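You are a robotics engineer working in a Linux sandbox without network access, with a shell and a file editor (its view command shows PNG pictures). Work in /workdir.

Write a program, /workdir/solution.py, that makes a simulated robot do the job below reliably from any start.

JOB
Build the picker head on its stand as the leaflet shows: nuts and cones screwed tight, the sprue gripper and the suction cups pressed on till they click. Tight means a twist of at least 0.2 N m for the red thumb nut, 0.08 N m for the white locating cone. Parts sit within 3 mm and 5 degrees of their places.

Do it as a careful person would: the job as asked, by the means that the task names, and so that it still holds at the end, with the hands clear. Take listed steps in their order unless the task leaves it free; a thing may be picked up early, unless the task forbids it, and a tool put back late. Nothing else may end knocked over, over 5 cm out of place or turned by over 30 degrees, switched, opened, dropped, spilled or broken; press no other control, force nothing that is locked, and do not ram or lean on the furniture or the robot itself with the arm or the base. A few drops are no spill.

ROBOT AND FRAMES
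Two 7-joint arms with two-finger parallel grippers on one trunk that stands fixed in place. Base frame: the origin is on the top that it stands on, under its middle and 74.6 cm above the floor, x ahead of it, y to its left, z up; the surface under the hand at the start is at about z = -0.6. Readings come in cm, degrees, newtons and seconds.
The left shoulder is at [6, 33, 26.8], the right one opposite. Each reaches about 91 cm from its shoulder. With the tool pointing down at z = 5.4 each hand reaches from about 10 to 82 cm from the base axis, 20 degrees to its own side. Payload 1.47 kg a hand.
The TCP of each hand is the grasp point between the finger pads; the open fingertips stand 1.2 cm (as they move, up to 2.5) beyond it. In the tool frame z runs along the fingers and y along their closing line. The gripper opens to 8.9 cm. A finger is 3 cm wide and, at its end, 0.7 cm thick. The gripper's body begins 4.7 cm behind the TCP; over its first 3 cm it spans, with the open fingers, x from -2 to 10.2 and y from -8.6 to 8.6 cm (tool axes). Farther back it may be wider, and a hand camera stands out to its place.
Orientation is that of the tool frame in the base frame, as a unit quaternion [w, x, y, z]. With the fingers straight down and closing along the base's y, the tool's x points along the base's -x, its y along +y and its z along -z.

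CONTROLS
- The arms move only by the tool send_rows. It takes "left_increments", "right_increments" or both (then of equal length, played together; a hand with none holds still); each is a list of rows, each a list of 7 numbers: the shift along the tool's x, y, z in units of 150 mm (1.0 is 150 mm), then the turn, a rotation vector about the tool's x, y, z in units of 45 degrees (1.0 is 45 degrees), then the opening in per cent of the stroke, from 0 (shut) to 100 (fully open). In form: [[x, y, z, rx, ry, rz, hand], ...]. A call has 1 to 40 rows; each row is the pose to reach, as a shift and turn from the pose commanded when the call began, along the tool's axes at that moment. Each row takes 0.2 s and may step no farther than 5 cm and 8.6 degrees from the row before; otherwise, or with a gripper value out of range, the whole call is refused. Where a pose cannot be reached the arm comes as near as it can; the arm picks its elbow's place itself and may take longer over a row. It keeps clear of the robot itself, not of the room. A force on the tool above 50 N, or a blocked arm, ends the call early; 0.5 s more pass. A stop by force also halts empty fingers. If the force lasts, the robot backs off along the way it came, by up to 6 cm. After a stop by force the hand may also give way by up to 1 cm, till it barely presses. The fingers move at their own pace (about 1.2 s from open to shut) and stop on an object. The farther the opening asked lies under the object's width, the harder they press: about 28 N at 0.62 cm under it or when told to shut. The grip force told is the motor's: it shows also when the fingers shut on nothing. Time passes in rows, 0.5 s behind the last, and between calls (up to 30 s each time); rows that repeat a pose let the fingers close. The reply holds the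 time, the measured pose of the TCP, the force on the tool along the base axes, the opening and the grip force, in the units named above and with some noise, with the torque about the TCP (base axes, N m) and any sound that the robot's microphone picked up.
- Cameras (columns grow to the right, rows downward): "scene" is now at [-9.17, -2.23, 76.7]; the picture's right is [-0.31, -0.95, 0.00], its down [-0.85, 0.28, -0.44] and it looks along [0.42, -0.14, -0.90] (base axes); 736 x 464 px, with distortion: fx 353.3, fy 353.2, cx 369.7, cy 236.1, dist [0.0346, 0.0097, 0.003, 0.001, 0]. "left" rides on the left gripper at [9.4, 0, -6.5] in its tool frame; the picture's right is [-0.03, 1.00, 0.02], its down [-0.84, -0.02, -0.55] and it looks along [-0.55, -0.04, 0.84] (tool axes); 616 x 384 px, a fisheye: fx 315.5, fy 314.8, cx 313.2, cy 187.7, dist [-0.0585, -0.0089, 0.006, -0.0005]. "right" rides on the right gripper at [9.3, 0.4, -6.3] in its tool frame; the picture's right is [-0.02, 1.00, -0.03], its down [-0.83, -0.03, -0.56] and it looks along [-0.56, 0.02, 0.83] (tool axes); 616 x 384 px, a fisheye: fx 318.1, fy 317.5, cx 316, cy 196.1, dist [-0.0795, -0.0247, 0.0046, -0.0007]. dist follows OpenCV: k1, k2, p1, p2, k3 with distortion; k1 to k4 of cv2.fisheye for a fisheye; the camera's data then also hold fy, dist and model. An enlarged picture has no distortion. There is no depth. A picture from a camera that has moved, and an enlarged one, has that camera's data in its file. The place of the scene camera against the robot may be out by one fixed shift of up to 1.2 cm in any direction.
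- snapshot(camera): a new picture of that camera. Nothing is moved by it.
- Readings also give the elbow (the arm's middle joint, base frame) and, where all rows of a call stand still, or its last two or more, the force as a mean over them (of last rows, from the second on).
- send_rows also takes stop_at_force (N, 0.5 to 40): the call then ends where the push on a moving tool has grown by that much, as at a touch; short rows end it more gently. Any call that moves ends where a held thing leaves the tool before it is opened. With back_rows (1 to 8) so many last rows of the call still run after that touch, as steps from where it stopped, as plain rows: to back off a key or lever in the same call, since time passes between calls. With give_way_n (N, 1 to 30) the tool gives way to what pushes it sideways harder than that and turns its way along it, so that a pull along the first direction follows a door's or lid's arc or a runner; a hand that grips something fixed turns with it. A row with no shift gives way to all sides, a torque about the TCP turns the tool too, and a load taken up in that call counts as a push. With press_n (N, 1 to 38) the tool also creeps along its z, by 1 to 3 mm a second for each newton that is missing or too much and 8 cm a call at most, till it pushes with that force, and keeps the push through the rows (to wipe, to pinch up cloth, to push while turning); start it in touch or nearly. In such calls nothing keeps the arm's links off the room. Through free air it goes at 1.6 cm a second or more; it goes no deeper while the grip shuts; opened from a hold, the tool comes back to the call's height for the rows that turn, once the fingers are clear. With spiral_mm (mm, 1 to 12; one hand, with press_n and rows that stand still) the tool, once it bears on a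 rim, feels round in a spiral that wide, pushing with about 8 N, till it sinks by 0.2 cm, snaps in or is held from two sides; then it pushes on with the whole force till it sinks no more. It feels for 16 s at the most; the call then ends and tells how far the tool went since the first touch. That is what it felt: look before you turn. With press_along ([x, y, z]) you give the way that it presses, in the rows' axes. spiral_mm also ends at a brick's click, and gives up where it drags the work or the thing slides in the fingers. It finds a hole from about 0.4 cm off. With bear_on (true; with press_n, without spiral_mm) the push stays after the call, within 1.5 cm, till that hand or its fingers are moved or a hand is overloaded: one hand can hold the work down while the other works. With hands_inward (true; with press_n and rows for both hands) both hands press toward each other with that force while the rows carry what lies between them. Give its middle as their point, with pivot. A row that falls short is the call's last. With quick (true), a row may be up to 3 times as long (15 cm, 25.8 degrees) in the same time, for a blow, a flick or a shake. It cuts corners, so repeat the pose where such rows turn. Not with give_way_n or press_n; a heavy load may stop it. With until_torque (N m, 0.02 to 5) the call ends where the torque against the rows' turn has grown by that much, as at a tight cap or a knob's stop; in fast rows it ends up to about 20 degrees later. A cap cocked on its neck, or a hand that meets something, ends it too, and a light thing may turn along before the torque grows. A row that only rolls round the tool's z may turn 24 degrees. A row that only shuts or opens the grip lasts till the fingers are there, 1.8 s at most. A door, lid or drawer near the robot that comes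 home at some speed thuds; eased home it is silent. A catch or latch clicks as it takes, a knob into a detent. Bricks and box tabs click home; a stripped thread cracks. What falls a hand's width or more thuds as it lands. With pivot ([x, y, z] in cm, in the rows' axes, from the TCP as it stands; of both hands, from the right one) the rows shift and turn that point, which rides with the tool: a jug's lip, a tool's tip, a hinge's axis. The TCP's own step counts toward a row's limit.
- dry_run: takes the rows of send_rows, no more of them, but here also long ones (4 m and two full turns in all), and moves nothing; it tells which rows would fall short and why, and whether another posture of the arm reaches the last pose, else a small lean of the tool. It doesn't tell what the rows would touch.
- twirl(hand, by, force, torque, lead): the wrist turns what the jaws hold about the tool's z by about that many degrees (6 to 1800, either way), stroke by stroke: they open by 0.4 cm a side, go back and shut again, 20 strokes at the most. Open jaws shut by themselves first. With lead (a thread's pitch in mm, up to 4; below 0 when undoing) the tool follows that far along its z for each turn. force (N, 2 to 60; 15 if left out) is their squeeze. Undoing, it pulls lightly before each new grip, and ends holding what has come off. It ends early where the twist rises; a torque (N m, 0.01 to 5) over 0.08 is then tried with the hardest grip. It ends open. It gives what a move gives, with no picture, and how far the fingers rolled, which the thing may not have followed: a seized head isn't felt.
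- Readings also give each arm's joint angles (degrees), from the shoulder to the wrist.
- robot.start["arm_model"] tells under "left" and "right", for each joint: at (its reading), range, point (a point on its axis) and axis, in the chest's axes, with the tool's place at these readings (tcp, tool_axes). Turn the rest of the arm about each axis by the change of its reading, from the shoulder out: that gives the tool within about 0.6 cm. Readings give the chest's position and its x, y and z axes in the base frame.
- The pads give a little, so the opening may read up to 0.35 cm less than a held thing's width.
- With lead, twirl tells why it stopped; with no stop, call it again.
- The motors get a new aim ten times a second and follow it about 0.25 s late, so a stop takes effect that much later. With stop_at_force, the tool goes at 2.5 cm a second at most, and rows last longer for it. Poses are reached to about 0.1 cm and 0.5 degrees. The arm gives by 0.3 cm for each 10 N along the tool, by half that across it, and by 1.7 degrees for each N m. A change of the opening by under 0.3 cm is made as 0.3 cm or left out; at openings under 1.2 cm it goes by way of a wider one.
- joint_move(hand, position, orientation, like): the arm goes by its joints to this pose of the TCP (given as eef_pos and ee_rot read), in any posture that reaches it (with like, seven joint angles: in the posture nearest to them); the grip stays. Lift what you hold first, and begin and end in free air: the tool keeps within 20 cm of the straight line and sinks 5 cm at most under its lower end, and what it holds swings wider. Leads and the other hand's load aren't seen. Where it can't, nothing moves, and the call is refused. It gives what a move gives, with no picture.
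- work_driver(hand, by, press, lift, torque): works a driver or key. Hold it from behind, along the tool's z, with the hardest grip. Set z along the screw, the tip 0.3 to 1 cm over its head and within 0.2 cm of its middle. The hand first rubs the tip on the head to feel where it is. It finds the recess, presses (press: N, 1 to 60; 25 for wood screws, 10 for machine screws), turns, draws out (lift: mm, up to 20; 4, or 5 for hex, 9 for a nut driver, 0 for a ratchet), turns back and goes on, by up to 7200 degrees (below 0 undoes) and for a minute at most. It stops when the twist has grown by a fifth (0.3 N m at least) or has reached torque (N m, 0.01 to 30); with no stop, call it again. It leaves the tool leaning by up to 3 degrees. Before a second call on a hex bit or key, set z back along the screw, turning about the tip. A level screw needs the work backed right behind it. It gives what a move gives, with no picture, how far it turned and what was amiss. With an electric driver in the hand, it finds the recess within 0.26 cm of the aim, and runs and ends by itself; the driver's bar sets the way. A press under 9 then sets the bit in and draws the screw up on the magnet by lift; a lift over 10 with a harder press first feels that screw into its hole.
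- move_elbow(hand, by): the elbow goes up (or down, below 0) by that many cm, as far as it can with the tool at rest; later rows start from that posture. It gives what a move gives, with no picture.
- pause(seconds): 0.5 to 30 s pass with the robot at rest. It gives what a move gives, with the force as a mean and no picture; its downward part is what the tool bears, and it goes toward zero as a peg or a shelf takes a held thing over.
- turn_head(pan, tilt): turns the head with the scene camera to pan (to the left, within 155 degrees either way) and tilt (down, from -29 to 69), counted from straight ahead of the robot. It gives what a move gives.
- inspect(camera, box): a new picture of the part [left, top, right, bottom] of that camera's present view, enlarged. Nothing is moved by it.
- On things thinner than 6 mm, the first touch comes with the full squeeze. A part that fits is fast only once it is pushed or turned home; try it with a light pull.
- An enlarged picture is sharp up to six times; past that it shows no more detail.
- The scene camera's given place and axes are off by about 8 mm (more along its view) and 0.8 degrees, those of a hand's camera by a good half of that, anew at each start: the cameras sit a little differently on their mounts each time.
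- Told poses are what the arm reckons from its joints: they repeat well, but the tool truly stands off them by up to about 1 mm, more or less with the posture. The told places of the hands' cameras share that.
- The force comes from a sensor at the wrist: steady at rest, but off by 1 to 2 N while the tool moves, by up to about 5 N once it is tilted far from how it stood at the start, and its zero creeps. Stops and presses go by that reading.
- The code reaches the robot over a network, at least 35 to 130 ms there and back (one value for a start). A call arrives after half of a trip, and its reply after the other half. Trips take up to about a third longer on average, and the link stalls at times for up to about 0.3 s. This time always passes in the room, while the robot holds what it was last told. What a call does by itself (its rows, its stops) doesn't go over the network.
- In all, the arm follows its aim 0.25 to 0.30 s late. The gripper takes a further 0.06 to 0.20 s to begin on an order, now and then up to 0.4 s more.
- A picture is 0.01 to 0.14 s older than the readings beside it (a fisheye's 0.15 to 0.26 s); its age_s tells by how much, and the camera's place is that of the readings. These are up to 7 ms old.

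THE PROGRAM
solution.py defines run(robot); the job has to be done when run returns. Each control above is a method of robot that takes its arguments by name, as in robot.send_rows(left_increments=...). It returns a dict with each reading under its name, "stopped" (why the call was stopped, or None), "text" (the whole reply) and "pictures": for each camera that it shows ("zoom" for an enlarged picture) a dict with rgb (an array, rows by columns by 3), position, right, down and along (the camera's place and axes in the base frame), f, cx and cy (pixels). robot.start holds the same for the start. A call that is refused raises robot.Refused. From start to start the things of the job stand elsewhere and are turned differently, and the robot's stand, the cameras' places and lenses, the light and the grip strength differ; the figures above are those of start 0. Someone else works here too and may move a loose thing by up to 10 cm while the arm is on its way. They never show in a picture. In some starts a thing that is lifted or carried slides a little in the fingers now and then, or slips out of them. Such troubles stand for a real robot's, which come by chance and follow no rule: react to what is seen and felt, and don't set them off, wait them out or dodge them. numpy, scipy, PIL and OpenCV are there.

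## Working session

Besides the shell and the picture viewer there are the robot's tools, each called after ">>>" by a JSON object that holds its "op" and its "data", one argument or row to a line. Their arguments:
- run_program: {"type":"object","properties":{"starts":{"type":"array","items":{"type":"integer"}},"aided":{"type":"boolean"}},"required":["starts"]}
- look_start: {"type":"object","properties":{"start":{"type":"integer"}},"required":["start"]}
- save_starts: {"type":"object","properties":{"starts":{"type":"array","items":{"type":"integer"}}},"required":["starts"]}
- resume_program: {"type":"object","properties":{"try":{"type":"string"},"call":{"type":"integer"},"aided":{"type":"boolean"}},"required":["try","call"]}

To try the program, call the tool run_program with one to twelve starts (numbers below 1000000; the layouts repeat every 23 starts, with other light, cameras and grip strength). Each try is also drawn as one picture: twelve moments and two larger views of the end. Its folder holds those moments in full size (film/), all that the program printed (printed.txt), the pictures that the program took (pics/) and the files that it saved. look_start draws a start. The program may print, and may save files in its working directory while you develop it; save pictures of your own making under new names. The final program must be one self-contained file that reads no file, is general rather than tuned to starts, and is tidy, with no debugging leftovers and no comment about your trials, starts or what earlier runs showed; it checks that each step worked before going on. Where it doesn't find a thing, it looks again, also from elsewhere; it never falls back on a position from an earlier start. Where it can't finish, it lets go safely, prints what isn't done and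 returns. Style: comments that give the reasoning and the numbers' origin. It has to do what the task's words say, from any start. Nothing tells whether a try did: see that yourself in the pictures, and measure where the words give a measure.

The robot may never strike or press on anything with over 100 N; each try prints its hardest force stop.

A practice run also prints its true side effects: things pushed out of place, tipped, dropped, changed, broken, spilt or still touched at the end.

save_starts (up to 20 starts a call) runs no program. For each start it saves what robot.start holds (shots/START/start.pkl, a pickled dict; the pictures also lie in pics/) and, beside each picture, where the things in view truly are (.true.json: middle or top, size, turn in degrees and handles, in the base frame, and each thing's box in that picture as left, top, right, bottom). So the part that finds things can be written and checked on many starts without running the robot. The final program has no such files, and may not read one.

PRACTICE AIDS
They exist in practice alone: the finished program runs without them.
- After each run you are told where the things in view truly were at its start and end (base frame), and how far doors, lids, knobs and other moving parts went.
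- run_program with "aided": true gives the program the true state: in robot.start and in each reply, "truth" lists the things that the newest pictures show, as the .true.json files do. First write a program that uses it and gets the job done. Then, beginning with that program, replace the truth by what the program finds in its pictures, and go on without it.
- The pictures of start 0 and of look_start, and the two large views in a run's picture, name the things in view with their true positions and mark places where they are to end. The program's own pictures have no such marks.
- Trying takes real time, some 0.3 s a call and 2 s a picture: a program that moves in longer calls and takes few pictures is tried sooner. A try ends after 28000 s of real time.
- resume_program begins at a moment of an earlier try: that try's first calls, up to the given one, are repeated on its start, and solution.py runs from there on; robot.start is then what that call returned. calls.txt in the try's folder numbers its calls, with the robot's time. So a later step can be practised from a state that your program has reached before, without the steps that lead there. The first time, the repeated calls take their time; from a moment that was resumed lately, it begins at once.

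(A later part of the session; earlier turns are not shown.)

```bash
cd /workdir && cat src/e_finding.py src/f_room.py dev.py tmp/p2.py
```

```text
# ---------------------------------------------------------- finding things

class Chart:
    """A grid over the bench on which pictures are laid, as if seen from straight above."""

    def __init__(self, views, low, high, cell, known=()):
        self.views, self.cell = views, cell
        self.places = lattice(*(np.arange(a, b, cell) for a, b in zip(low[:2], high[:2])), [0])[:, :, 0]
        self.masks = [view.uncovered(known) for view in views]
        self.free = np.ones(self.places.shape[:2], bool)
        self.layers = {}

    def layer(self, colour, level):
        """For each view, how much each place shows of a colour and how well it is seen."""
        for view, mask in zip(self.views, self.masks):
            pixels = view.project(self.places + level * Z)
            steepness = unit(view.pose.p - self.places - level * Z)[..., 2]
            yield sample(view.colours[colour], pixels), sample(mask, pixels) * steepness ** 4

    def mean(self, colour, level):
        key = colour, round(2 * level) / 2
        if key not in self.layers:
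            shown, seen = np.swapaxes(list(self.layer(*key)), 0, 1)
            self.layers[key] = (shown * seen).sum(0) / (seen.sum(0) + 1e-3)
        return self.layers[key] * self.free

    def hidden(self, level):
        """The places at a level through which no picture shows the bench."""
        shown, seen = np.swapaxes(list(self.layer("bench", level)), 0, 1)
        seen = seen > 0.01
        return seen.any(0) & ~(seen & (shown > 0.3)).any(0) & self.free

    def cross_out(self, body, margin):
        """Leave out the places that a body takes up, at any height."""
        near = norm((self.places - body.middle)[..., :2], axis=-1) < body.radius + margin
        heights = body.skin(max(body.radius / 8, 0.4))[:, 2]
        for z in np.linspace(heights.min(), heights.max(), 5):
            self.free[near] &= body.distance(self.places[near] + z * Z, margin + 0.1) > margin

    def match(self, body, image, level, yaws):
        """Where a layer best fills a body's section at a level and leaves its rim empty.
        The body is given at x = y = 0. Gives the merit, at most 1, and the body at that place."""
        steps = np.arange(0, body.radius + norm(body.middle[:2]) + 1.5, self.cell)
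        patch = lattice(*[np.r_[-steps[:0:-1], steps]] * 2, [level])[:, :, 0]
        gap = replace(body, shape=Shape(body.shape.solids[:1])).distance(patch, 9)
        inside, rim = gap < 0.05, (gap > 0.3) & (gap < 0.9 + body.radius / 12)
        kernel = (inside / inside.sum() - rim / rim.sum()).astype(np.float32)
        image, found = image.astype(np.float32), []
        for yaw in yaws:
            spin = cv2.getRotationMatrix2D((len(steps) - 1,) * 2, float(yaw), 1)
            merit = cv2.filter2D(image, -1, cv2.warpAffine(kernel, spin, kernel.shape),
                                 borderType=cv2.BORDER_CONSTANT)
            found.append((merit.max(), yaw, merit.argmax()))
        merit, yaw, index = max(found)
        return merit, body.at(Pose(turn(Z, yaw), self.places.reshape(-1, 3)[index]) @ body.pose)


def find_bench(views):
    """The bench top as a thin slab whose x points to its far edge."""
    chart = Chart(views, (-60, -120), (110, 120), 1.0)
    shown = ndimage.binary_opening(chart.mean("bench", 0) > 0.8, iterations=2)
    labels, _ = ndimage.label(ndimage.binary_closing(shown, iterations=2))
    large = (labels > 0) & (np.bincount(labels.ravel())[labels] > 120)
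    middle, (size_x, size_y), yaw = cv2.minAreaRect(chart.places[large][:, :2].astype(np.float32))
    if size_x > size_y:
        size_x, size_y, yaw = size_y, size_x, yaw + 90
    return fixed(Box(size_x, size_y, -1, 0), pose=Pose(turn(Z, wrap(2 * yaw) / 2), (*middle, 0)))


def inset(bench, points):
    """How far inside the bench's outline points lie."""
    return (bench.shape.half - abs(bench.pose.local(points)))[..., :2].min(-1)


def bench_chart(views, bench, cell, known):
    corners = bench.skin(200)
    chart = Chart(views, corners.min(0), corners.max(0), cell, [*MAST, *known])
    chart.free &= inset(bench, chart.places) > 1
    for foot in ARM_FEET:
        chart.free &= norm(chart.places - foot.pose.p, axis=-1) > 7
    return chart


def find_leaflet(views, bench, level):
    chart = bench_chart(views, bench, 1.0, [])
    merit, leaflet = chart.match(Body(LEAFLET_SHAPE, Pose(p=level * Z)), chart.hidden(level),
                                 level + 0.1, range(0, 180, 2))
    if merit < 0.35:
        return None
    guesses = [replace(leaflet.spun(yaw), scale=scale)
               for yaw in spaced(-4.5, 4.5, 1.5) for scale in spaced(0.92, 1.08, 0.02)]
    views = [view.only("bench") for view in views]
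    leaflet = search_body(views, guesses, 4.5, 0.5)
    return fit_body(views, leaflet, [1, 1, 0.01, 0.01, 0.01, 2], reach=0.8)[0]


def find_stand(views, bench, known):
    """The stand's rough place: the one dark square of its size."""
    chart = bench_chart(views, bench, 0.5, [*ARM_FEET, *known])
    merit, stand = chart.match(Body(STAND, Pose(p=4 * Z)), chart.mean("dark", 3.5), 3.5, range(0, 90, 5))
    if merit < 0.25:
        return None
    guesses = [stand.spun(quarter + yaw) for quarter in (0, 90) for yaw in range(-15, 16, 3)]
    return search_body(views, guesses, 2, 0.4)


def sight_stand(view, stand, quarters):
    """The stand as one close picture shows it: its place, and its outline on the edges there."""
    fits = []
    for quarter in quarters:
        guesses = [replace(stand.spun(quarter + yaw), scale=stand.scale * factor)
                   for yaw in spaced(-3, 3, 1.5) for factor in spaced(0.88, 1.12, 0.03)]
        body = search_body([view], guesses, 1.8, 0.2)
        fits.append(fit_body([view], body, [1, 1, 1, 1.5, 1.5, 2], reach=0.3))
    body, share = max(fits, key=lambda fit: fit[1])
    return (body, Outline(view, body, view.own_bodies).match(3)) if share > 0.35 else (stand, None)


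def adjust_cameras(outlines, stand, cameras, top=None):
    """Fit the stand's place and size and the cameras' seats to all outlines at once. Each
    picture may have been taken 0.5 mm off its told place. `top` is the plate's felt height."""
    def unpack(x):
        pose = Pose(turn(Z, heading(stand.pose.R[:, 0]) + x[3]), start + x[:3])
        fixes = [Pose().nudged(step) for step in x[5:17].reshape(2, 6)]
        return Body(STAND, pose, 1 + x[4]), fixes, x[17:].reshape(-1, 3)

    def misses(x):
        body, fixes, slips = unpack(x)
        return np.concatenate([
            o.misses(body, (o.view.told @ fixes[cameras.index(o.view.camera)]).shifted(slip))
            for o, slip in zip(outlines, slips)])

    start = np.array([*stand.pose.p[:2], stand.pose.p[2] if top is None else top])
    spread = np.r_[2, 2, 1 if top is None else 0.02, 3, 0.1, [0.5] * 12, [0.05] * 3 * len(outlines)]
    x, weights = np.zeros(len(spread)), np.concatenate([o.weights for o in outlines]) / 10
    for tolerance in (100, 30, 10, 3, 1.5, 1):
        x = robust_fit(misses, weights * tolerance ** 2, x, spread, tolerance)
    stand, fixes, _ = unpack(x)
    for camera, fix in zip(cameras, fixes):
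        camera.fix = fix
    return stand


def resting_parts(kind, scale, level):
    """A part in each of its resting poses, with its grip point over x = y = 0."""
    for R in (np.eye(3), *kind.rests):
        part = Part(kind.shape, Pose(R), scale, kind)
        yield part.shifted(-part.grip_point).resting_on(level)


def match_part(chart, part):
    yaws = [0] if part.spins_freely else range(0, 180, 3) if part.kind is RAIL else range(0, 360, 10)
    level = part.grip_point[2]
    return chart.match(part, chart.mean(part.kind.colour, level), level, yaws)


def fit_resting(views, part, span, others):
    """A resting part's exact place and the share of its outline seen, from a rough place."""
    step = max(0.1, 1.2 / max(view.pixels_per_cm(part.middle) for view in views))
    swing = np.degrees(0.7 / part.radius)
    yaws = [0] if part.spins_freely else spaced(-swing, swing, swing / 3)
    fits = []
    for end in (0, 180) if 45 < part.lean < 135 and part.kind is not RAIL else (0,):
        about = part.point(part.shape.solids[0].middle)
        guesses = [part.at(part.pose.turned(turn(Z, end + yaw), about)) for yaw in yaws]
        body = search_body(views, guesses, span, step, others)
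        spread = [0.3, 0.3, 0.02, 0.05, 0.05, 0.01 if part.spins_freely else 4]
        fits.append(fit_body(views, body, spread, others, reach=2 * step))
    return max(fits, key=lambda fit: fit[1])


def best_views(views, body, others, count=3):
    """The views that show the most of a body, and from nearest."""
    def worth(view):
        points = body.skin(1.5)
        seen = view.shows(view.project(points)) & in_sight(points, view.pose.p, others)
        return seen.mean() * view.pixels_per_cm(body.middle) * sample(
            view.unhidden, view.project(points)[None]).mean()

    return sorted(views, key=worth)[-count:]


def pick_out(chart, kind, scale, level, others):
    """The most likely part of a kind on a chart and how sure it is, from colour and edges."""
    matches = [match_part(chart, part) for part in resting_parts(kind, scale, level)]
    best, found = max(merit for merit, _ in matches), [(0, None)]
    for merit, part in matches:
        if merit > max(0.7 * best, 0.15):
            part, share = fit_resting(best_views(chart.views, part, others), part, 0.8, others)
            # Where the pictures leave it open, a part is more likely not upside down.
            found.append((merit / 2 + share - 0.08 * (part.lean > 135), part))
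    return max(found, key=lambda pair: pair[0])


class Clutter:
    """Whatever else stands on the bench: the space that no picture sees through."""

    def __init__(self, chart, level):
        labels, _ = ndimage.label(ndimage.binary_opening(chart.hidden(level), np.ones((2, 2))))
        footprint = (labels > 0) & (np.bincount(labels.ravel())[labels] >= 12)
        filled = np.dstack([footprint & chart.hidden(level + z) for z in range(TALLEST_THING)])
        filled = np.maximum.accumulate(filled[..., ::-1], 2)[..., ::-1]
        self.field = ndimage.distance_transform_edt(~np.pad(filled, 12)) - 0.5
        self.corner = chart.places[0, 0] + level * Z - 12
        self.middle, self.radius = self.corner, np.inf

    def distance(self, points, within):
        cells = np.moveaxis(points - self.corner, -1, 0)
        return np.minimum(ndimage.map_coordinates(self.field, cells, order=1, cval=within), within)
# ---------------------------------------------------------------- the room

AMPLE = 2.0                  # a gap beyond this is as good as any
SELF_GAP = 1.0               # what the robot itself keeps between its links


class Room:
    """What is known of the robot's surroundings. The bench stands in a corner, with a wall
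    along its far edge and one along its right end."""

    def __init__(self, bench):
        self.bench = bench
        self.level = TALLEST_THING            # until the bench has been looked over
        self.stand = self.leaflet = self.rack = self.clutter = None
        self.loose, self.built = [], []

    @property
    def scale(self):
        return self.stand.scale

    def fixtures(self):
        foot = self.stand and replace(self.stand, shape=STAND_FOOT)
        return [body for body in (self.stand, foot, self.rack, self.leaflet, *self.built) if body]

    def bodies(self, but=()):
        return [b for b in (*self.fixtures(), *self.loose, *MAST, *ARM_FEET) if b not in but]

    def obstacles(self, but=()):
        """Each obstacle with the margin that its uncertain place calls for."""
        margins = {self.leaflet: 1.0, self.rack: 0.15, MAST[0]: SELF_GAP, MAST[1]: SELF_GAP}
        return [*((body, margins.get(body, 0)) for body in self.bodies(but)),
                *[(self.clutter, 0.5)] * bool(self.clutter)]

    def seat(self, kind, place):
        """A part as it is to sit."""
        return Part(kind.shape, Pose(self.stand.pose.R, self.stand.point(place)), self.scale, kind)

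    def floor_gap(self, balls):
        """Well past the bench's edge nothing has been looked at, so the hand stays high there."""
        floor = np.where(inset(self.bench, balls[:, :3]) < -12, TALLEST_THING - 5, self.level)
        return (balls[:, 2] - balls[:, 3] - floor).min()

    def gap(self, balls, obstacles):
        points, radii = balls[:, :3], balls[:, 3]
        local, half = self.bench.pose.local(points), self.bench.shape.half
        least = np.minimum(half[0] - local[:, 0], half[1] + local[:, 1]) - 3
        middle = points.mean(0)
        size = norm(points - middle, axis=1).max()
        for body, margin in obstacles:
            within = radii.max() + margin + AMPLE
            if norm(body.middle - middle) < body.radius + size + within:
                least = np.minimum(least, body.distance(points, within) - margin)
        return min((least - radii).min(), AMPLE)

    def map_fixtures(self, views):
        """The leaflet and the other things that are no parts. Until the stand is measured, the
        parts count as clutter, and the bench as level with the robot's feet."""
        self.leaflet = find_leaflet(views, self.bench, self.level) or self.leaflet
        chart = bench_chart(views, self.bench, 1.0, self.fixtures())
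        for body in self.bodies():
            chart.cross_out(body, 2)
        self.clutter = Clutter(chart, self.level)

    def map_parts(self, views, doubted):
        """Find the rack and the loose parts, large ones first: a small pattern also fits on a
        piece of a large thing. `doubted` are places where close looks found nothing."""
        self.rack, self.loose = None, []
        chart = bench_chart(views, self.bench, 0.25, self.fixtures())
        if self.leaflet:
            chart.cross_out(self.leaflet, 1)
        rack = Body(RACK_SHAPE, Pose(p=self.level * Z), self.scale)
        merit, rack = chart.match(rack, chart.mean("pale", rack.middle[2]), rack.middle[2],
                                  range(0, 180, 3))
        if merit > 0.6:
            near = best_views(views, rack, self.bodies())
            rack = search_body(near, [rack.spun(yaw) for yaw in spaced(-3, 3, 1)], 0.8, 0.2)
            self.rack = fit_body(near, rack, [0.3, 0.3, 0.01, 0.01, 0.01, 2], reach=0.3)[0]
            chart.cross_out(self.rack, 0.8)
        for kind in (RAIL, SPRUE, CONE, STEM, NUT, CUP):
            for place in (part for part in doubted if part.kind is kind):
                if sum(level_distance(place.middle, p.middle) < 2 for p in doubted) > 2:
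                    chart.cross_out(place, 0)
            for _ in range(self.lacking(kind)):
                sureness, part = pick_out(chart, kind, self.scale, self.level, self.bodies())
                if sureness > 0.5:
                    self.loose.append(part)
                    chart.cross_out(part, 0.6)

    def lacking(self, kind):
        return len(kind.seats) - sum(part.kind is kind for part in self.built + self.loose)

    def free_spots(self, arms, near):
        """Roomy places on the bench, best first: near a point and in easy reach of both arms."""
        half = self.bench.shape.half - 7
        spots = self.bench.pose(lattice(*(spaced(-h, h, 2) for h in half[:2]), [0]).reshape(-1, 3))
        spots[:, 2] = self.level + 1
        space = np.min([body.distance(spots, 11) - margin for body, margin in self.obstacles()], 0)
        space = np.minimum(space, level_distance(spots, self.stand.middle) - 11)
        cost = np.maximum(10 - space, 0) + level_distance(spots, near) / 15
        cost += np.maximum(15 - inset(self.bench, spots), 0) / 2
        for arm in arms:
            cost += np.maximum(abs(level_distance(spots, arm.shoulder) - 43) - 16, 0) / 2
        found = []
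        for k in np.argsort(cost):
            if len(found) < 14 and space[k] > 4 and all(norm(spots[k] - s) > 5 for s in found):
                found.append(spots[k])
        return [spot - Z for spot in found]
import glob,pickle,json,sys,time
for f in sorted(glob.glob('/workdir/src/*.py')): exec(compile(open(f).read(),f,'exec'))
def draw(view,bodies,others=(),match=None,im=None):
    im=view.rgb[:,:,::-1].copy() if im is None else im
    for b in bodies:
        o=Outline(view,b,[x for x in [*bodies,*others] if x is not b])
        good=np.ones(len(o.pixels),bool)
        if match and len(good): o.match(match); good=(o.weights>0)&(abs(o.offsets)<1.5)
        for u,g in zip(o.pixels,good): cv2.circle(im,tuple(np.round(u*8).astype(int)),8,(0,255,0) if g else (255,0,255),-1,cv2.LINE_AA,3)
    return im
def tile(ims,out,sz=None,cols=3,labels=None):
    H=max(i.shape[0] for i in ims);W=max(i.shape[1] for i in ims);o=[]
    for k,im in enumerate(ims):
        c=np.zeros((H,W,3),np.uint8); c[:im.shape[0],:im.shape[1]]=im
        if sz: c=cv2.resize(c,(sz,sz*H//W),interpolation=cv2.INTER_AREA)
        if labels is not None: cv2.putText(c,str(labels[k]),(5,16),0,.5,(0,255,255),1,cv2.LINE_AA)
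        o.append(c)
    while len(o)%cols: o.append(o[0]*0)
    cv2.imwrite(out,np.vstack([np.hstack(o[i:i+cols]) for i in range(0,len(o),cols)]))
def tri(views,px):
    A=np.zeros((3,3));b=np.zeros(3)
    for v,u in zip(views,px):
        d=v.rays(np.array(u,float));M=np.eye(3)-np.outer(d,d);A+=M;b+=M@v.pose.p
    return np.linalg.solve(A,b)
np.set_printoptions(precision=3,suppress=True,linewidth=160)
def offline(start):
    class Rb: pass
    Rb.start=pickle.load(open(f'/workdir/shots/{start}/start.pkl','rb'))
    link=Link(Rb); return dict(left=Arm(link,'left'),right=Arm(link,'right'))
def mkview(p,A,cams):
    own=[Body(finger_shape(p['w']),Pose(*p['tool']))] if 'tool' in p else []
    B=[]
    for h,a in A.items():
        q=np.array(p['joints'][h]); up,fore=a.balls(q); B.append(up)
        if h!=p['cam']: B.append(fore); T=a.forward(q)[0]; own+=[Body(PALM,T),Body(finger_shape(8.9),T)]
    return View(p['pic'],cams[p['cam']],own,np.vstack(B))
exec(open('/workdir/dev.py').read())
NAMES={'rail':RAIL,'nut':NUT,'cone':CONE,'gripper':SPRUE,'stem':STEM,'cup':CUP}
for s in map(int,sys.argv[1:]):
    A=offline(s); cams={h:Camera() for h in('left','right','scene')}
    P=[p for p in pickle.load(open(f'runs/009_start{s}/pics.pkl','rb'))+pickle.load(open(f'runs/011_start{s}/pics.pkl','rb')) if p['tag'] in('survey','scene')]
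    V=[mkview(p,A,cams) for p in P]
    for h,c in cams.items(): c.learn_colours([v for v in V if v.camera is c])
    T=list({t['name']+str(np.round(t['centre'])):t for p in P[:8] for t in p['truth']}.values())
    rl=[t for t in T if 'rail' in t['name']][0]
    room=Room(find_bench(V[8:])); V=V[:8]; room.level=rl['foot_top_z'][0]; room.leaflet=find_leaflet(V,room.bench,room.level); st=find_stand(V,room.bench,room.fixtures())
    k=rl['size'][0]/17.6; room.stand=Body(STAND,Pose(st.pose.R,[*st.pose.p[:2],room.level+4.4*k]),k)
    tl=[t for t in T if 'leaf' in t['name']][0]; leaf=room.leaflet
    t0=time.time(); room.map_parts(V,[]); t1=time.time(); room.map_fixtures(V)
    print(s,'lack',[room.lacking(k) for k in KINDS],bool(room.rack),round(t1-t0,1),round(time.time()-t1,1),'leaf',(leaf.pose.p[:2]-tl['centre'][:2]).round(1),round(leaf.scale*43.5-tl['size'][0],1))
    o=[]
    for p in room.loose:
        t=min((t for t in T if NAMES.get(t['name'].split()[-1]) is p.kind),key=lambda t:norm(t['centre']-p.middle)); o.append(f"{p.kind.name[-4:]} {level_distance(np.array(t['centre']),p.middle):.1f}/{p.lean:.0f}")
    print('  ',*o)
    pickle.dump(room,open(f'tmp/room{s}.pkl','wb'))
```

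```bash
cd /workdir && cat src/g_planner.py
```

```text
# ---------------------------------------------------------------- planning

HOVER = 7.0                  # the hand comes in a straight line from this far
TWIRL_SWEEP = 100            # how far a stroke of the twirl rolls the hand, in degrees


def ball_gap(some, others):
    return (cdist(some[:, :3], others[:, :3]) - some[:, 3:] - others[:, 3]).min()


def closings(part):
    """The tool's yaws at which level fingers close squarely on a part, and its width there."""
    if not part.kind.is_round:
        sizes = 2 * part.scale * part.shape.solids[0].half
        return [(heading(axis) + side, size) for axis, size in zip(part.pose.R.T, sizes)
                if abs(axis[2]) < 0.7 and size < 3.5 for side in (-90, 90)]
    yaws = range(0, 360, 15) if part.spins_freely else heading(part.pose.axis) + np.array([0, 180])
    return [(yaw, 2 * part.scale * part.shape.half[0]) for yaw in yaws]


@dataclass(frozen=True)
class Grip:
    """A way to take a part."""
    yaw: float
    pitch: float = 0
    aside: float = 0             # the fingers' level shift along their pads, from the grip point

    def closing(self, part):
        return min(closings(part), key=lambda closing: abs(wrap(closing[0] - self.yaw)))

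    def pose(self, part):
        """The grip point comes to the middle of the level line across the 3.1 cm pads. Leaning
        pads reach it with a corner, which goes deeper, but stays 2.2 mm over the bench."""
        yaw, width = self.closing(part)
        depth = part.grip_point[2] - part.bottom - (0.22 if self.pitch else 0.3)
        if part.lean < 45:
            usual = part.scale * (part.kind.grip_z - part.kind.tip_z)
            depth = min(depth, usual + 0.7 * bool(self.pitch))
        sine, cosine = abs(np.sin(np.radians(self.pitch))), np.cos(np.radians(self.pitch))
        from_corner = min(depth / max(sine, 1e-6), 3.1) / 2
        in_tool = [np.sign(self.pitch) * (from_corner - 1.55), 0,
                   fingertip(width) - (depth - from_corner * sine) / cosine]
        R = pointing_down(yaw, self.pitch)
        return Pose(R, part.grip_point - R @ in_tool + self.aside * toward(yaw))


@dataclass
class Reach:
    """A hand's pose at its work, with the straight way there."""
    arm: Arm
    pose: Pose
    back: np.ndarray             # from the pose to where the straight way begins
    opening: float
    cost: float = 0

    @property
    def hover(self):
        return self.pose.shifted(self.back)


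class Planner:
    def __init__(self, room, arms):
        self.room, self.arms = room, arms
        self.shunned = []        # reaches that went badly

    def other(self, arm):
        return self.arms[arm is self.arms[0]]

    def hand(self, pose, opening):
        return [np.c_[pose(group[:, :3]), group[:, 3]] for group in hand_balls(round(opening, 1))]

    def whole_arm(self, arm, joints):
        fingers, palm = self.hand(arm.forward(joints)[0], FULL_OPENING)
        return np.vstack([*arm.balls(joints), fingers[::15], palm[::7]])

    def gaps(self, arm, pose, joints, opening, obstacles, load=None, other=None):
        """The gaps left about the fingers, the hand, the arm and the load, and between the
        robot's links. Without `other`, only the other arm's column counts: the rest can yield."""
        fingers, palm = self.hand(pose, opening)
        if min(map(self.room.floor_gap, (fingers, palm))) < 0:
            yield min(map(self.room.floor_gap, (fingers, palm)))
        yield self.room.gap(fingers, obstacles)
        yield self.room.gap(palm, obstacles)
        column, upper, fore, wrist = arm.balls(joints)
        links = np.vstack([upper, fore, wrist]) + [0, 0, 0, 0.5]
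        yield min(self.room.gap(links, obstacles), self.room.floor_gap(wrist))
        hand = np.vstack([fingers[::3], palm])
        if load:
            carried = balls(load.moved(pose).skin(0.6), 0)
            yield self.room.gap(carried, obstacles)
            hand = np.vstack([hand, carried[::3]])
        other = column * [1, -1, 1, 1.25] if other is None else other
        yield min(ball_gap(hand, np.vstack([column, upper, fore, other])) - SELF_GAP,
                  ball_gap(wrist, np.vstack([column, upper])) - SELF_GAP,
                  ball_gap(links, other) - SELF_GAP, AMPLE)

    def price(self, reach, obstacles, rolls=()):
        """Add what narrow gaps and a cramped arm cost; infinite if the reach can't be made."""
        arm, worst = reach.arm, 0
        poses = [reach.pose.shifted(share * reach.back) for share in (0, 0.25, 0.6, 1)]
        poses += [reach.pose @ Pose(turn(Z, roll)) for roll in rolls]
        postures = [arm.posture(pose) for pose in poses]
        if any(joints is None for joints in postures) or np.ptp(postures, 0).max() > 220:
            return np.inf
        for pose, joints in zip(poses, postures):
            cost = 0
            for gap in self.gaps(arm, pose, joints, reach.opening, obstacles):
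                if gap < 0:
                    return np.inf
                cost += 1 / (gap + 0.3) - 1 / (AMPLE + 0.3)
            worst = max(worst, cost)
        to_limits = abs(postures[0][:, None] - arm.limits).min()
        again = sum(old.arm is arm and norm(old.pose.p - reach.pose.p) < 3
                    and norm(turn_vector(old.pose.R.T @ reach.pose.R)) < 25 for old in self.shunned)
        return reach.cost + worst + max(25 - to_limits, 0) / 15 + 4 * again

    @staticmethod
    def cheapest(options, price):
        """The option (a reach, then its details) of least price, or None. A price is never
        under the reach's own cost, so the search can end early."""
        best, least = None, np.inf
        for option in sorted(options, key=lambda option: option[0].cost):
            if option[0].cost + 0.15 >= least:
                break
            cost = price(*option)
            if cost < least:
                best, least = (replace(option[0], cost=cost), *option[1:]), cost
        return best

    def picking(self, part, arms, suits):
        """The best reach and grip for a part, among the grips that suit, or None."""
        obstacles, bodies = self.room.obstacles([part]), self.room.bodies([part])
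        asides = (0, 2, -2, 4, -4, 6, -6) if part.kind is RAIL else (0, 0.5, -0.5, 0.9, -0.9)
        options = []
        for (yaw, width), pitch, aside in itertools.product(
                closings(part), (0, 15, -15, 27, -27, -35, 40, 52, 62), asides):
            grip = Grip(yaw, pitch, aside)
            if suits(grip) and (part.kind is RAIL or not pitch or abs(aside) < 0.6):
                pose = grip.pose(part)
                for arm, slack, slant in itertools.product(arms, (1.4, 0.6), range(1 + bool(pitch))):
                    cost = (abs(pitch) / 40 + 1.5 * (aside / asides[-1]) ** 2 + 0.6 * (slack < 1)
                            + 0.2 * slant + abs(level_distance(pose.p, arm.shoulder) - 40) / 60)
                    back = HOVER * (-pose.axis if slant else Z)
                    options.append((Reach(arm, pose, back, width + slack, cost), grip))

        def price(reach, grip):
            cost = self.price(reach, obstacles)
            if cost == np.inf:
                return cost
            way_out = np.vstack([part.skin(0.6) + share * reach.back for share in (0.2, 0.45, 0.7, 1)])
            if min(body.distance(way_out, 0.1).min() for body in bodies) < -0.05:
                return np.inf
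            seen = in_sight(part.skin(1.0), reach.hover(reach.arm.mount.p), bodies)
            return cost + 4 * (1 - seen.mean())

        return self.cheapest(options, price)

    def mounting(self, arm, seat, aside=0.0):
        """The best reach that brings a part, gripped from above, to its seat, or None."""
        options = []
        for (yaw, width), slack in itertools.product(closings(seat), (1.0, 0.6)):
            pose = Grip(yaw, 0, aside).pose(seat)
            # The camera sees most of the stand when it hangs over the stand's middle.
            cost = level_distance(pose(arm.mount.p), self.room.stand.middle) / 10 + 0.6 * (slack < 1)
            options.append((Reach(arm, pose, (seat.kind.entry + HOVER) * Z, width + slack, cost),))
        obstacles = self.room.obstacles()
        rolls = spaced(-TWIRL_SWEEP, TWIRL_SWEEP, 25) if seat.kind in TIGHT else ()
        best = self.cheapest(options, lambda reach: self.price(reach, obstacles, rolls))
        return best and best[0]

    def direct(self, seat):
        """The part, reach and grip that best fill a seat in one go, or None."""
        plans = []
        for arm in self.arms:
            mounting = self.mounting(arm, seat)
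            for part in self.room.loose:
                if mounting and part.kind is seat.kind and part.lean < 10:
                    best = self.picking(part, [arm], lambda grip: not grip.pitch and abs(grip.aside) < 3)
                    if best:
                        plans.append((best[0].cost + mounting.cost, part, *best))
        return min(plans, key=lambda plan: plan[0])[1:] if plans else None

    @staticmethod
    def righting_pitch(held, lean=0):
        """The tool's pitch at which a held part leans by so much, the milder of two."""
        upright = np.degrees(np.arctan2(held.pose.axis[0], -held.pose.axis[2]))
        return min(wrap(upright + lean), wrap(upright - lean), key=lambda pitch: abs(pitch - 15))

    def putting(self, arm, held, pitch, width, near, but=()):
        """The best reach that sets a held part on the bench, and how far it is let fall.
        Leaning pads can't bring a squat part all the way down; it lands flat from so near."""
        obstacles, options = self.room.obstacles(but), []
        for (rank, spot), yaw in itertools.product(enumerate(self.room.free_spots(self.arms, near)),
                                                   range(0, 360, 30)):
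            part = held.moved(Pose(pointing_down(yaw, pitch)))
            pose = Pose(pointing_down(yaw, pitch), spot - [*part.middle[:2], part.bottom])
            fall = max(0.05 - self.room.floor_gap(np.vstack(self.hand(pose, width))), 0)
            if fall < (1.3 if held.kind in (NUT, CUP) else 0.01):
                for slant in range(1 + bool(pitch)):
                    options.append((Reach(arm, pose.shifted(fall * Z), HOVER * unit(Z - slant * pose.axis),
                                          width + 1.4, rank / 4 + fall + 0.1 * slant), fall))

        def price(reach, fall):
            carried = balls(held.moved(reach.pose).skin(1.0), 1.5)
            return self.price(reach, obstacles) if self.room.gap(carried, obstacles) > 0 else np.inf

        return self.cheapest(options, price)

    def moving(self, part):
        """How to take a part to a roomy spot, nearer to upright if that can be done: the reach,
        the grip and the lean that it will have there, or None."""
        def held(grip):
            return part.moved(grip.pose(part).inverse())

        def pitch(grip):
            return grip.pitch if lean is None else self.righting_pitch(held(grip), lean)

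        for lean in [None] if part.kind is RAIL else [0 if part.lean < 135 else 90, None]:
            arms, failed = list(self.arms), []
            for _ in range(6):
                best = self.picking(part, arms, lambda g: -38 < pitch(g) < 68 and g not in failed)
                if not best:
                    break
                reach, grip = best
                if self.putting(reach.arm, held(grip), pitch(grip), grip.closing(part)[1],
                                part.middle, [part]):
                    return reach, grip, lean
                failed.append(grip)
        return None

    def route(self, arm, goal):
        """Postures through which an arm gets to another with room to spare, or None. They are
        sought among raised and drawn-in forms of both ends, the shortest way first."""
        obstacles, rest = self.room.obstacles(), self.other(arm)
        other = self.whole_arm(rest, rest.joints)
        levers = np.radians([55, 55, 20, 40, 25, 25, 11])      # cm that the hand goes per degree

        def gap(joints):
            return min(self.gaps(arm, arm.forward(joints)[0], joints, arm.opening, obstacles,
                                 arm.load, other))

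        def length(a, b):
            return norm((stops[a] - stops[b]) * levers)

        def is_clear(a, b):
            shares = np.arange(1, length(a, b) // 1.7 + 1) * 0.618 % 1     # well spread at once
            needed = min(gaps[a] - 0.2, gaps[b] - 0.2, 1.2)
            return all(gap(stops[a] + share * (stops[b] - stops[a])) > needed for share in shares)

        stops = [arm.joints, goal]
        for end in (arm.pose, arm.forward(goal)[0]):
            bearing = heading(end.p - arm.shoulder)
            yaws = heading(end.R[:, 1]) - 90 - bearing, 90, -90
            poses = [*(end.shifted(rise * Z) for rise in (5, 12, 24)),
                     *(arm.perch(bearing, reach, height, yaw) for yaw in yaws
                       for reach, height in ((32, 22), (23, 42), (36, 42)))]
            stops += [j for j in map(arm.posture, poses) if j is not None and gap(j) > 1]
        gaps = [gap(joints) for joints in stops]
        queue, reached = [(0, 0, [0])], set()
        while queue:
            _, gone, way = heapq.heappop(queue)
            if way[-1] in reached or (len(way) > 1 and not is_clear(*way[-2:])):
                continue
            if way[-1] == 1:
                return [stops[k] for k in way[1:]]
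            reached.add(way[-1])
            for k in set(range(len(stops))) - reached:
                so_far = gone + length(way[-1], k) + 5
                heapq.heappush(queue, (so_far + length(k, 1), so_far, [*way, k]))
        return None

    def parkings(self, arm, work):
        """Postures in which an arm leaves room for the other's balls, the best first."""
        obstacles, found = self.room.obstacles(), []
        for bearing, reach, yaw in itertools.product(range(-150, 61, 15), (26, 40), (0, 90, -90)):
            pose = arm.perch(arm.inward * bearing, reach, 40, yaw)
            joints = arm.posture(pose)
            if joints is not None and min(self.gaps(arm, pose, joints, arm.opening, obstacles)) > 1.5:
                gap = ball_gap(self.whole_arm(arm, joints)[8:], work)
                if gap > SELF_GAP:
                    found.append((abs(bearing + 75) / 60 + abs(yaw) / 300 - min(gap, 7), joints))
        return [joints for _, joints in sorted(found, key=lambda pair: pair[0])]
```

```bash
cd /workdir && cat src/h_job.py
```

```text
# ----------------------------------------------------------------- the job

class Hands:
    """The robot's moves and looks, kept clear of the room."""

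    def __init__(self, robot):
        self.link = Link(robot)
        self.arms = [Arm(self.link, name) for name in ("left", "right")]
        self.head = Camera()
        self.room = self.planner = None

    def view(self, picture, camera):
        bodies, links = [], []
        for arm in self.arms:
            own = arm.camera is camera
            bodies += [Body(finger_shape(arm.width), arm.pose), *[Body(PALM, arm.pose)] * (not own)]
            links += arm.balls(arm.joints)[:2 if own else 4]
        return View(picture, camera, bodies, np.vstack(links))

    def look(self, arm, point=None, radius=None):
        """A picture lags by up to 0.26 s, so the arm rests first."""
        self.link("pause", seconds=0.5)
        return self.view(arm.picture(point, radius), arm.camera)

    def find_walls(self):
        """Before anything else moves, the head looks along the bench."""
        views = []
        for pan in (-55, 55, 0):
            self.link("turn_head", pan=pan, tilt=60)
            self.link("pause", seconds=0.5)
            views.append(self.view(self.link("snapshot", camera="scene")["pictures"]["scene"], self.head))
        self.head.learn_colours(views)
        self.room = Room(find_bench(views))
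        self.planner = Planner(self.room, self.arms)

    def take_route(self, arm, joints):
        route = self.planner.route(arm, joints)
        for stop in route or ():
            arm.swing(stop)
        return bool(route)

    def travel(self, arm, pose, then=()):
        """To a pose; the other arm first makes room for it and for the poses that follow."""
        planner, other = self.planner, self.planner.other(arm)
        postures = [arm.posture(p) for p in (pose, *then)]
        if any(joints is None for joints in postures):
            raise Trouble(f"the {arm.name} arm can't reach there", look_again=False)
        work = np.vstack([planner.whole_arm(arm, joints) for joints in postures])
        if ball_gap(planner.whole_arm(other, other.joints)[8:], work) > 6:
            if self.take_route(arm, postures[0]):
                return
        for parking in planner.parkings(other, work)[:4]:
            if abs(parking - other.joints).max() < 8 or self.take_route(other, parking):
                break
        if not self.take_route(arm, postures[0]):
            raise Trouble(f"there is no clear way for the {arm.name} arm", look_again=False)

    def go_to_any(self, arm, poses):
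        """To the first of these poses that leaves ample room; tells whether there was one."""
        obstacles = self.room.obstacles()
        for pose in poses:
            joints = arm.posture(pose)
            if joints is not None and min(
                    self.planner.gaps(arm, pose, joints, arm.opening, obstacles)) >= AMPLE:
                try:
                    self.travel(arm, pose)
                    return True
                except Trouble:
                    return False
        return False

    def survey(self, round_):
        """Pictures of the whole bench from 46 cm up, from other places in each round."""
        views = []
        for arm in sorted(self.arms, key=lambda arm: -abs(arm.pose.p[1])):
            arm.set_opening(FULL_OPENING)
        for arm in sorted(self.arms, key=lambda arm: abs(arm.pose.p[1])):
            own, shift = [], (0, 17, -15)[round_ % 3]
            stations = [(70, 28), (30, 38), (-15, 33), (-70, 28)]
            if arm.joints[0] < 0:
                stations.reverse()
            for bearing, reach in stations:
                poses = []
                for nearer, yaw in itertools.product((0, 6, 12), np.roll([90, -90], round_)):
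                    # A pitch of 30 degrees points the camera straight down.
                    eye = arm.perch(arm.inward * (bearing + shift), reach - nearer, 46, arm.inward * yaw)
                    poses.append(eye @ Pose(turn(Y, 30)) @ Pose(p=-arm.mount.p))
                if self.go_to_any(arm, poses):
                    own.append(self.look(arm))
            own = own or [self.look(arm)]
            if arm.camera.white is None:
                arm.camera.learn_colours(own)
            views += own
        return views

    def approach(self, reach):
        """To the beginning of a reach's straight way, if the robot agrees to the rest."""
        arm = reach.arm
        try:
            self.travel(arm, reach.hover, [reach.pose])
            if not arm.can_follow([reach.pose]):
                raise Trouble(f"the {arm.name} arm would come too near itself", look_again=False)
        except Trouble:
            self.planner.shunned.append(reach)
            raise

    def back_off(self, arm, back):
        arm.slide(arm.pose.shifted(0.3 * back), 0.7)
        arm.glide(arm.pose.shifted(0.7 * back))


class Job(Hands):
    def __init__(self, robot):
        super().__init__(robot)
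        self.doubted = []        # where parts seemed to lie but did not
        self.surveys = 0
        self.map_is_stale = False
        self.map_is_fresh = True

    # Getting to know the bench.

    def prepare(self):
        self.find_walls()
        room, views = self.room, []
        for arm in self.arms:
            arm.slide(arm.pose.shifted((TALLEST_THING + 10 - arm.pose.p[2]) * Z))
        while not room.stand:
            if self.surveys == 3:
                raise Trouble("the stand is nowhere to be seen")
            views += self.survey(self.surveys)
            self.surveys += 1
            room.leaflet = find_leaflet(views, room.bench, 0)
            room.stand = find_stand(views, room.bench, room.fixtures())
        room.level = 0
        room.map_fixtures(views)
        views += self.calibrate()
        room.leaflet = find_leaflet(views, room.bench, room.level) or room.leaflet
        self.update_map(views)

    def calibrate(self):
        """Measure the stand and both hand cameras together, from pictures all round it. Pictures
        leave open how far along the tool a camera sits; a touch on the plate settles that."""
        room, outlines, wide = self.room, [], []
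        cameras = [arm.camera for arm in self.arms]
        for arm in sorted(self.arms, key=lambda arm: norm(arm.pose.p - room.stand.middle)):
            bearing, stand = heading(room.stand.middle - arm.shoulder), room.stand
            for yaw, height, pitch in ((-140, 24, 10), (-85, 9, 0), (-20, 27, 20), (20, 12, 0),
                                       (85, 26, 20), (140, 9, 0)):
                poses = [Pose(pointing_down(bearing + yaw + spin, pitch), stand.pose.p) @ Pose(p=-(height + up) * Z)
                         for up in (0, 6, 12) for spin in (0, 20, -20, 40, -40)]
                if self.go_to_any(arm, poses):
                    view = self.look(arm, stand.middle, 10.5)
                    stand, outline = sight_stand(view, stand, [0] if outlines else [0, 90])
                    if outline:
                        outlines.append(outline)
                        room.stand = room.stand.at(Pose(stand.pose.R, room.stand.pose.p))
                    if height > 20:
                        wide.append(self.view(arm.picture(), arm.camera))
        if min(sum(o.view.camera is camera for o in outlines) for camera in cameras) < 2:
            raise Trouble("the stand can't be made out from near")
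        room.stand = adjust_cameras(outlines, room.stand, cameras)
        room.stand = adjust_cameras(outlines, room.stand, cameras, self.feel_plate())
        room.level = room.stand.pose.p[2] - room.scale * PLATE_HEIGHT
        return wide

    def feel_plate(self):
        """The plate's height, felt with the fingertips on both sides of the socket."""
        opening, obstacles = 3.6, self.room.obstacles([self.room.stand])
        over = self.room.stand.pose.p + (fingertip(opening) + 1.2) * Z
        best = self.planner.cheapest(
            [(Reach(arm, Pose(pointing_down(yaw), over), HOVER * Z, opening, norm(arm.pose.p - over) / 30),)
             for arm in self.arms for yaw in heading(self.room.stand.pose.R[:, 1]) + np.arange(0, 360, 30)],
            lambda reach: self.planner.price(reach, obstacles))
        if not best:
            raise Trouble("the stand is out of reach")
        reach, arm = best[0], best[0].arm
        arm.set_opening(opening)
        self.approach(reach)
        arm.slide(reach.pose, 0.5, stop_at_force=4)
        touched = arm.slide(reach.pose.shifted(-2.4 * Z), 0.15, stop_at_force=3)["stopped"]
        top = arm.pose.p[2] - fingertip(arm.width)
        self.back_off(arm, reach.back + Z)
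        return top if touched else None

    def update_map(self, views=()):
        """Find the loose parts; while some are lacking, look again from other places."""
        room, views = self.room, list(views)
        for round_ in range(3):
            if round_ or not views:
                views += self.survey(self.surveys)
                self.surveys += 1
            room.map_parts(views, self.doubted)
            if not any(map(room.lacking, KINDS)):
                break
        room.map_fixtures(views)
        self.map_is_stale, self.map_is_fresh = False, True

    # Taking parts and setting them down.

    def check_for_strays(self, view, point, known):
        """Nothing with a part's colour may lie within 5 cm of a point but what is on the map."""
        chart = Chart([view], point - 5, point + 5, 0.25, known)
        open_bench = ndimage.binary_erosion(next(chart.layer("bench", self.room.level))[1] > 0,
                                            iterations=3)
        stray = sum(chart.mean(colour, self.room.level) for colour in {k.colour for k in KINDS})
        if not self.map_is_fresh and ndimage.binary_erosion((stray > 0.8) & open_bench, iterations=2).any():
            raise Trouble("something has been put in the hand's way")

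    def locate(self, arm, part):
        """A close look at a loose part. The map is corrected by it."""
        room = self.room
        view = self.look(arm, part.middle, max(part.radius + 2, 5.5))
        others = room.bodies([part])
        span = part.radius + 2.5
        chart = Chart([view], part.middle - span, part.middle + span, 0.15, others)
        sureness, seen = pick_out(chart, part.kind, room.scale, part.bottom, others)
        if sureness < 0.5:
            self.doubted.append(part)
            raise Trouble(f"the {part.kind.name} is not where it was")
        room.loose[room.loose.index(part)] = seen
        self.check_for_strays(view, seen.grip_point, room.bodies())
        return seen

    def pick(self, part, reach, grip):
        arm, room = reach.arm, self.room
        arm.set_opening(reach.opening)
        self.approach(reach)
        try:
            seen = self.locate(arm, part)
        except Trouble:
            self.planner.shunned.append(reach)
            raise
        exact = replace(reach, pose=grip.pose(seen))
        if (norm(exact.pose.p - reach.pose.p) > 1.5 or abs(seen.lean - part.lean) > 20
                or norm(turn_vector(exact.pose.R.T @ reach.pose.R)) > 25
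                or abs(grip.closing(seen)[1] - grip.closing(part)[1]) > 0.1
                or self.planner.price(exact, room.obstacles([seen])) == np.inf):
            raise Trouble(f"the {part.kind.name} needs another grip", look_again=False)
        arm.glide(exact.hover)
        self.planner.shunned.append(exact)
        if arm.slide(exact.pose, 0.5, stop_at_force=4)["stopped"]:
            if norm(arm.pose.p - exact.pose.p) > 0.3:
                self.back_off(arm, exact.hover.p - arm.pose.p)
                raise Trouble(f"the fingers met something on the way to the {part.kind.name}")
            arm.slide(arm.pose.shifted(0.12 * Z))
        width = grip.closing(seen)[1]
        arm.set_opening(width - 0.62)
        arm.stay(2)
        if arm.reading("grasp_force") < 3 or arm.width > width + 0.4:
            arm.set_opening(reach.opening)
            self.back_off(arm, reach.back)
            raise Trouble(f"the fingers did not get the {part.kind.name}")
        self.planner.shunned.pop()
        # The closing fingers have pushed it to their middle.
        held = seen.moved(arm.pose.inverse())
        arm.load = held.shifted(-held.grip_point[1] * Y)
        room.loose.remove(seen)
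        self.map_is_fresh = False
        self.back_off(arm, reach.back)

    def measure_load(self, arm):
        """See how the part lies in the fingers. It can only have slid along the pads and swung
        about their closing line; that is believed where it explains the picture clearly better."""
        tool = arm.pose
        part = arm.load.moved(tool)
        view = self.look(arm, part.middle, 1.15 * part.radius + 0.7)
        arm.check_grip()
        steady, share = fit_body([view], part, [0.1, 0.05, 0.04, 0.5, 1, 0.5], axes=tool.R, reach=0.15)
        guesses = [part.at(part.pose.turned(turn(tool.R[:, 1], swing), part.grip_point))
                   for swing in spaced(-24, 24, 8 / part.radius)]
        slid = search_body([view], guesses, 0.9, 0.08, plane=tool.R.T[::2])
        slid, slid_share = fit_body([view], slid, [0.4, 0.05, 0.4, 0.5, 6, 0.5], axes=tool.R)
        if slid_share > share + 0.12:
            steady = slid
        arm.load = steady.moved(tool.inverse())

    def put_down(self, arm, lean):
        """Set the held part on a roomy spot, with this lean or, with None, as it was taken."""
        room, width = self.room, arm.opening + 0.62

        def pitch():
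            if lean is None:
                return np.degrees(np.arcsin(arm.pose.R[2, 0]))
            return self.planner.righting_pitch(arm.load, lean)

        best = self.planner.putting(arm, arm.load, pitch(), width, arm.pose.p)
        if not best:
            raise Trouble(f"there is no place for the {arm.load.kind.name}", look_again=False)
        reach, fall = best
        self.approach(reach)
        spot = reach.pose(arm.load.middle)
        self.measure_load(arm)
        R = pointing_down(heading(reach.pose.R[:, 1]) - 90, np.clip(pitch(), -39, 69))
        part = arm.load.moved(Pose(R))
        pose = Pose(R, [*(spot - part.middle)[:2], room.level + fall - part.bottom])
        arm.glide(pose.shifted(reach.back))
        if not arm.slide(pose.shifted(0.8 * Z), 0.5, stop_at_force=4)["stopped"]:
            arm.slide(pose.shifted(-0.4 * Z * (not fall)), 0.12, stop_at_force=3)
        arm.check_grip()
        part, arm.load = arm.load.moved(arm.pose), None
        room.loose.append(part.resting_on(room.level))
        arm.set_opening(reach.opening)
        self.back_off(arm, reach.back)

    def move_aside(self, part):
        """Take a part to a roomy spot and, if it lies, stand it up. Tells whether it could."""
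        plan = self.planner.moving(part)
        if plan:
            reach, grip, lean = plan
            self.pick(part, reach, grip)
            self.put_down(reach.arm, lean)
        return bool(plan)

    def clear_the_stand(self):
        """The rails will overhang the plate: parts that they would shut in are moved first."""
        room, built = self.room, self.room.built
        for part in list(room.loose):
            if level_distance(part.middle, room.stand.middle) < 17 and part.kind is not RAIL:
                room.built = [room.seat(kind, place) for kind in KINDS[:KINDS.index(part.kind) + 1]
                              for place in kind.seats]
                best = self.planner.picking(part, self.arms, lambda grip: True)
                room.built = built
                if not best or best[0].cost > 4:
                    self.move_aside(part)

    # Mounting.

    def seat_as_seen(self, view, seat, others=()):
        """A seat by the stand in this very picture, which cancels the arm's error of pose."""
        room = self.room
        stand, share = fit_body([view], room.stand, [0.12, 0.12, 0.08, 0.05, 0.05, 0.2],
                                [*room.built, *others])
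        return seat.moved(stand.pose @ room.stand.pose.inverse()) if share > 0.3 else seat

    def insert(self, arm, seat):
        """Bring the held part onto its seat, as far as it goes without force, and let go."""
        room, kind = self.room, seat.kind
        reach = self.planner.mounting(arm, seat, arm.load.grip_point[0])
        if not reach:
            raise Trouble(f"the {kind.name}'s seat is out of reach", look_again=False)
        self.approach(reach)
        entry = room.scale * kind.entry
        arm.glide(reach.pose.shifted((entry + 2.5) * Z), 1.5)
        self.measure_load(arm)
        if angle_between(arm.load.pose.axis, -Z) > 10:
            raise Trouble(f"the {kind.name} has swung in the fingers", look_again=False)
        held = arm.load.moved(arm.pose)
        target = self.seat_as_seen(self.view(arm.picture(room.stand.middle, 10), arm.camera), seat, [held])
        R = turn_onto(held.pose.axis, Z)
        if not kind.is_round:
            R = turn(Z, wrap(2 * (heading(target.pose.R[:, 0]) - heading(R @ held.pose.R[:, 0]))) / 2) @ R
        home = arm.pose.turned(R, held.pose.p).shifted(target.pose.p - held.pose.p)
        for _ in range(2):       # the second move takes up what the first fell short
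            arm.slide(home.shifted((entry + 0.4) * Z), 0.5, stop_at_force=4)
        self.at_seat = True
        for spiral in (0, 2, 4):
            if spiral:
                arm.stay(2, press_n=6, spiral_mm=spiral)
            else:
                arm.slide(home.shifted(-0.1 * Z), 0.2, stop_at_force=4)
            arm.check_grip()
            if arm.pose.p[2] - home.p[2] < room.scale * SLIDES_TO[kind]:
                break
        else:
            self.planner.shunned.append(reach)
            self.back_off(arm, reach.hover.p - arm.pose.p)
            raise Trouble(f"the {kind.name} does not go onto its seat", look_again=False)
        standing, arm.load = arm.load.moved(arm.pose), None
        arm.set_opening(reach.opening)
        return reach, target.shifted((standing.pose.p[2] - target.pose.p[2]) * Z)

    def screw_tight(self, reach, part):
        """Twirl a nut or a cone that stands on its thread. Tells whether the twist was reached."""
        arm, (torque, lead) = reach.arm, TIGHT[part.kind]
        pose = Grip(heading(reach.pose.R[:, 1]) - 90).pose(part).shifted(0.1 * Z)
        for _ in range(2):
            arm.slide(pose, 0.4, stop_at_force=5)
        for _ in range(6):       # a call ends after a minute; the nut takes five turns
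            stopped = self.link("twirl", hand=arm.name, by=1800, force=15, torque=torque,
                                lead=lead)["stopped"]
            arm.opening = arm.width
            if stopped:
                return "rose to the torque" in stopped
        return False

    def press_home(self, reach, part):
        """Press on a part's top with the fingertips, harder each time, until it clicks.
        In a grip it would slide from about 22 N on."""
        arm, clicks = reach.arm, self.link.clicks
        arm.set_opening(self.room.scale * PRESS_OPENING[part.kind])
        top = part.point(2 * part.shape.half[2] * Z)
        pose = Pose(reach.pose.R, top + fingertip(arm.opening) * Z)
        arm.glide(pose.shifted(1.5 * Z))
        arm.slide(pose.shifted(-0.4 * Z), 0.2, stop_at_force=4)
        for force in (14, 26, 38):
            if self.link.clicks == clicks and arm.pose.p[2] > pose.p[2] - 1.2:
                arm.stay(7, press_n=force)
        return self.link.clicks > clicks

    def inspect_seat(self, reach, seat):
        """The part as it stands on a seat and its height over it; None twice if there is none."""
        arm, room = reach.arm, self.room
        arm.set_opening(6)
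        view = self.look(arm, (room.stand.middle + seat.middle) / 2, 10)
        seat = self.seat_as_seen(view, seat, [seat])
        if seat.kind is not RAIL:
            view = self.view(arm.picture(seat.middle + Z, seat.radius + 1.5), arm.camera)
        others = room.fixtures()
        guesses = [seat.shifted(up * Z) for up in spaced(0, seat.kind.entry, 0.15)]
        part = search_body([view], guesses, 0.05, 0.05, others)
        part, share = fit_body([view], part, [0.03, 0.03, 0.3, 0.7, 0.7, 0.5], others, reach=0.12)
        points = part.skin(0.5)
        points = points[in_sight(points, view.pose.p, [part, *others])]
        colour = sample(view.colours[seat.kind.colour], view.project(points)[None]).mean() if len(points) else 0
        if share < 0.25 or colour < 0.15:
            return None, None
        return part, part.pose.p[2] - seat.pose.p[2]

    def complete(self, seat, reach=None, part=None):
        """Fasten what stands on a seat and see that it is home. Tells whether a part is there.
        With a reach and a part, the open fingers are still around it."""
        kind = seat.kind
        for _ in range(5):
            if not reach:
                reach = min(filter(None, (self.planner.mounting(arm, seat) for arm in self.arms)),
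                            key=lambda reach: reach.cost, default=None)
                if not reach:
                    raise Trouble(f"the {kind.name}'s seat is out of reach", look_again=False)
                self.approach(reach)
            elif part and kind in TIGHT:
                reach.arm.set_opening(reach.opening)
                self.fastened = self.screw_tight(reach, part)
            elif part and kind in PRESS_OPENING and reach.arm.opening == 6:
                self.press_home(reach, part)
            arm = reach.arm
            self.back_off(arm, (reach.hover.p[2] - arm.pose.p[2]) * Z)
            arm.glide(reach.hover)
            part, height = self.inspect_seat(reach, seat)
            if not part:
                return False
            fast = (self.fastened if kind in TIGHT else
                    self.link.clicks > self.clicks_before if kind in PRESS_OPENING else True)
            if fast and height < 0.22:
                return True
        raise Trouble(f"the {kind.name} does not go home", look_again=False)

    def recover(self, trouble):
        """Get both hands empty and clear of the work."""
        self.map_is_stale |= trouble.look_again
        for arm in self.arms:
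            for _ in range(3):
                try:
                    if arm.pose.p[2] < self.room.level + 16:
                        arm.slide(arm.pose.shifted(5 * Z), 1)
                    if arm.load:
                        self.put_down(arm, 0 if arm.load.moved(arm.pose).lean < 45 else None)
                    break
                except Trouble as more:
                    self.map_is_stale |= more.look_again

    def fill(self, seat):
        """Put a part on a seat and fasten it, whatever has to be moved for that."""
        room, kind = self.room, seat.kind
        self.at_seat, self.fastened, self.clicks_before = False, False, self.link.clicks
        for _ in range(16):
            try:
                if self.at_seat and self.complete(seat):
                    return True
                self.at_seat = False
                if self.map_is_stale:
                    self.update_map()
                if kind is RAIL:
                    self.clear_the_stand()
                plan = self.planner.direct(seat)
                if plan:
                    self.pick(*plan)
                    if self.complete(seat, *self.insert(plan[1].arm, seat)):
                        return True
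                    raise Trouble(f"the {kind.name} has not stayed on its seat")
                wanted = [part for part in room.loose if part.kind is kind]
                in_the_way = [part for part in room.loose if part.kind is not kind and any(
                    other.distance(part.middle[None], 9)[0] < 8 for other in wanted)]
                if not any(self.move_aside(part) for part in wanted + in_the_way):
                    raise Trouble(f"no {kind.name} can be taken")
            except Trouble as trouble:
                print(f"Trying again: {trouble}.")
                self.recover(trouble)
        return False

    def build(self):
        self.prepare()
        for kind in KINDS:
            for place in kind.seats:
                seat = self.room.seat(kind, place)
                if not self.fill(seat):
                    raise Trouble(f"no {kind.name} could be mounted")
                self.room.built.append(seat)

    def withdraw(self):
        for arm in self.arms:
            if arm.pose.p[2] < 25:
                self.go_to_any(arm, [arm.pose.shifted(up * Z) for up in (12, 6)])


def run(robot):
    job = Job(robot)
    try:
        job.build()
        print("The picker head is built.")
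    except Trouble as trouble:
        print(f"Not finished: {trouble}.")
    job.withdraw()
```

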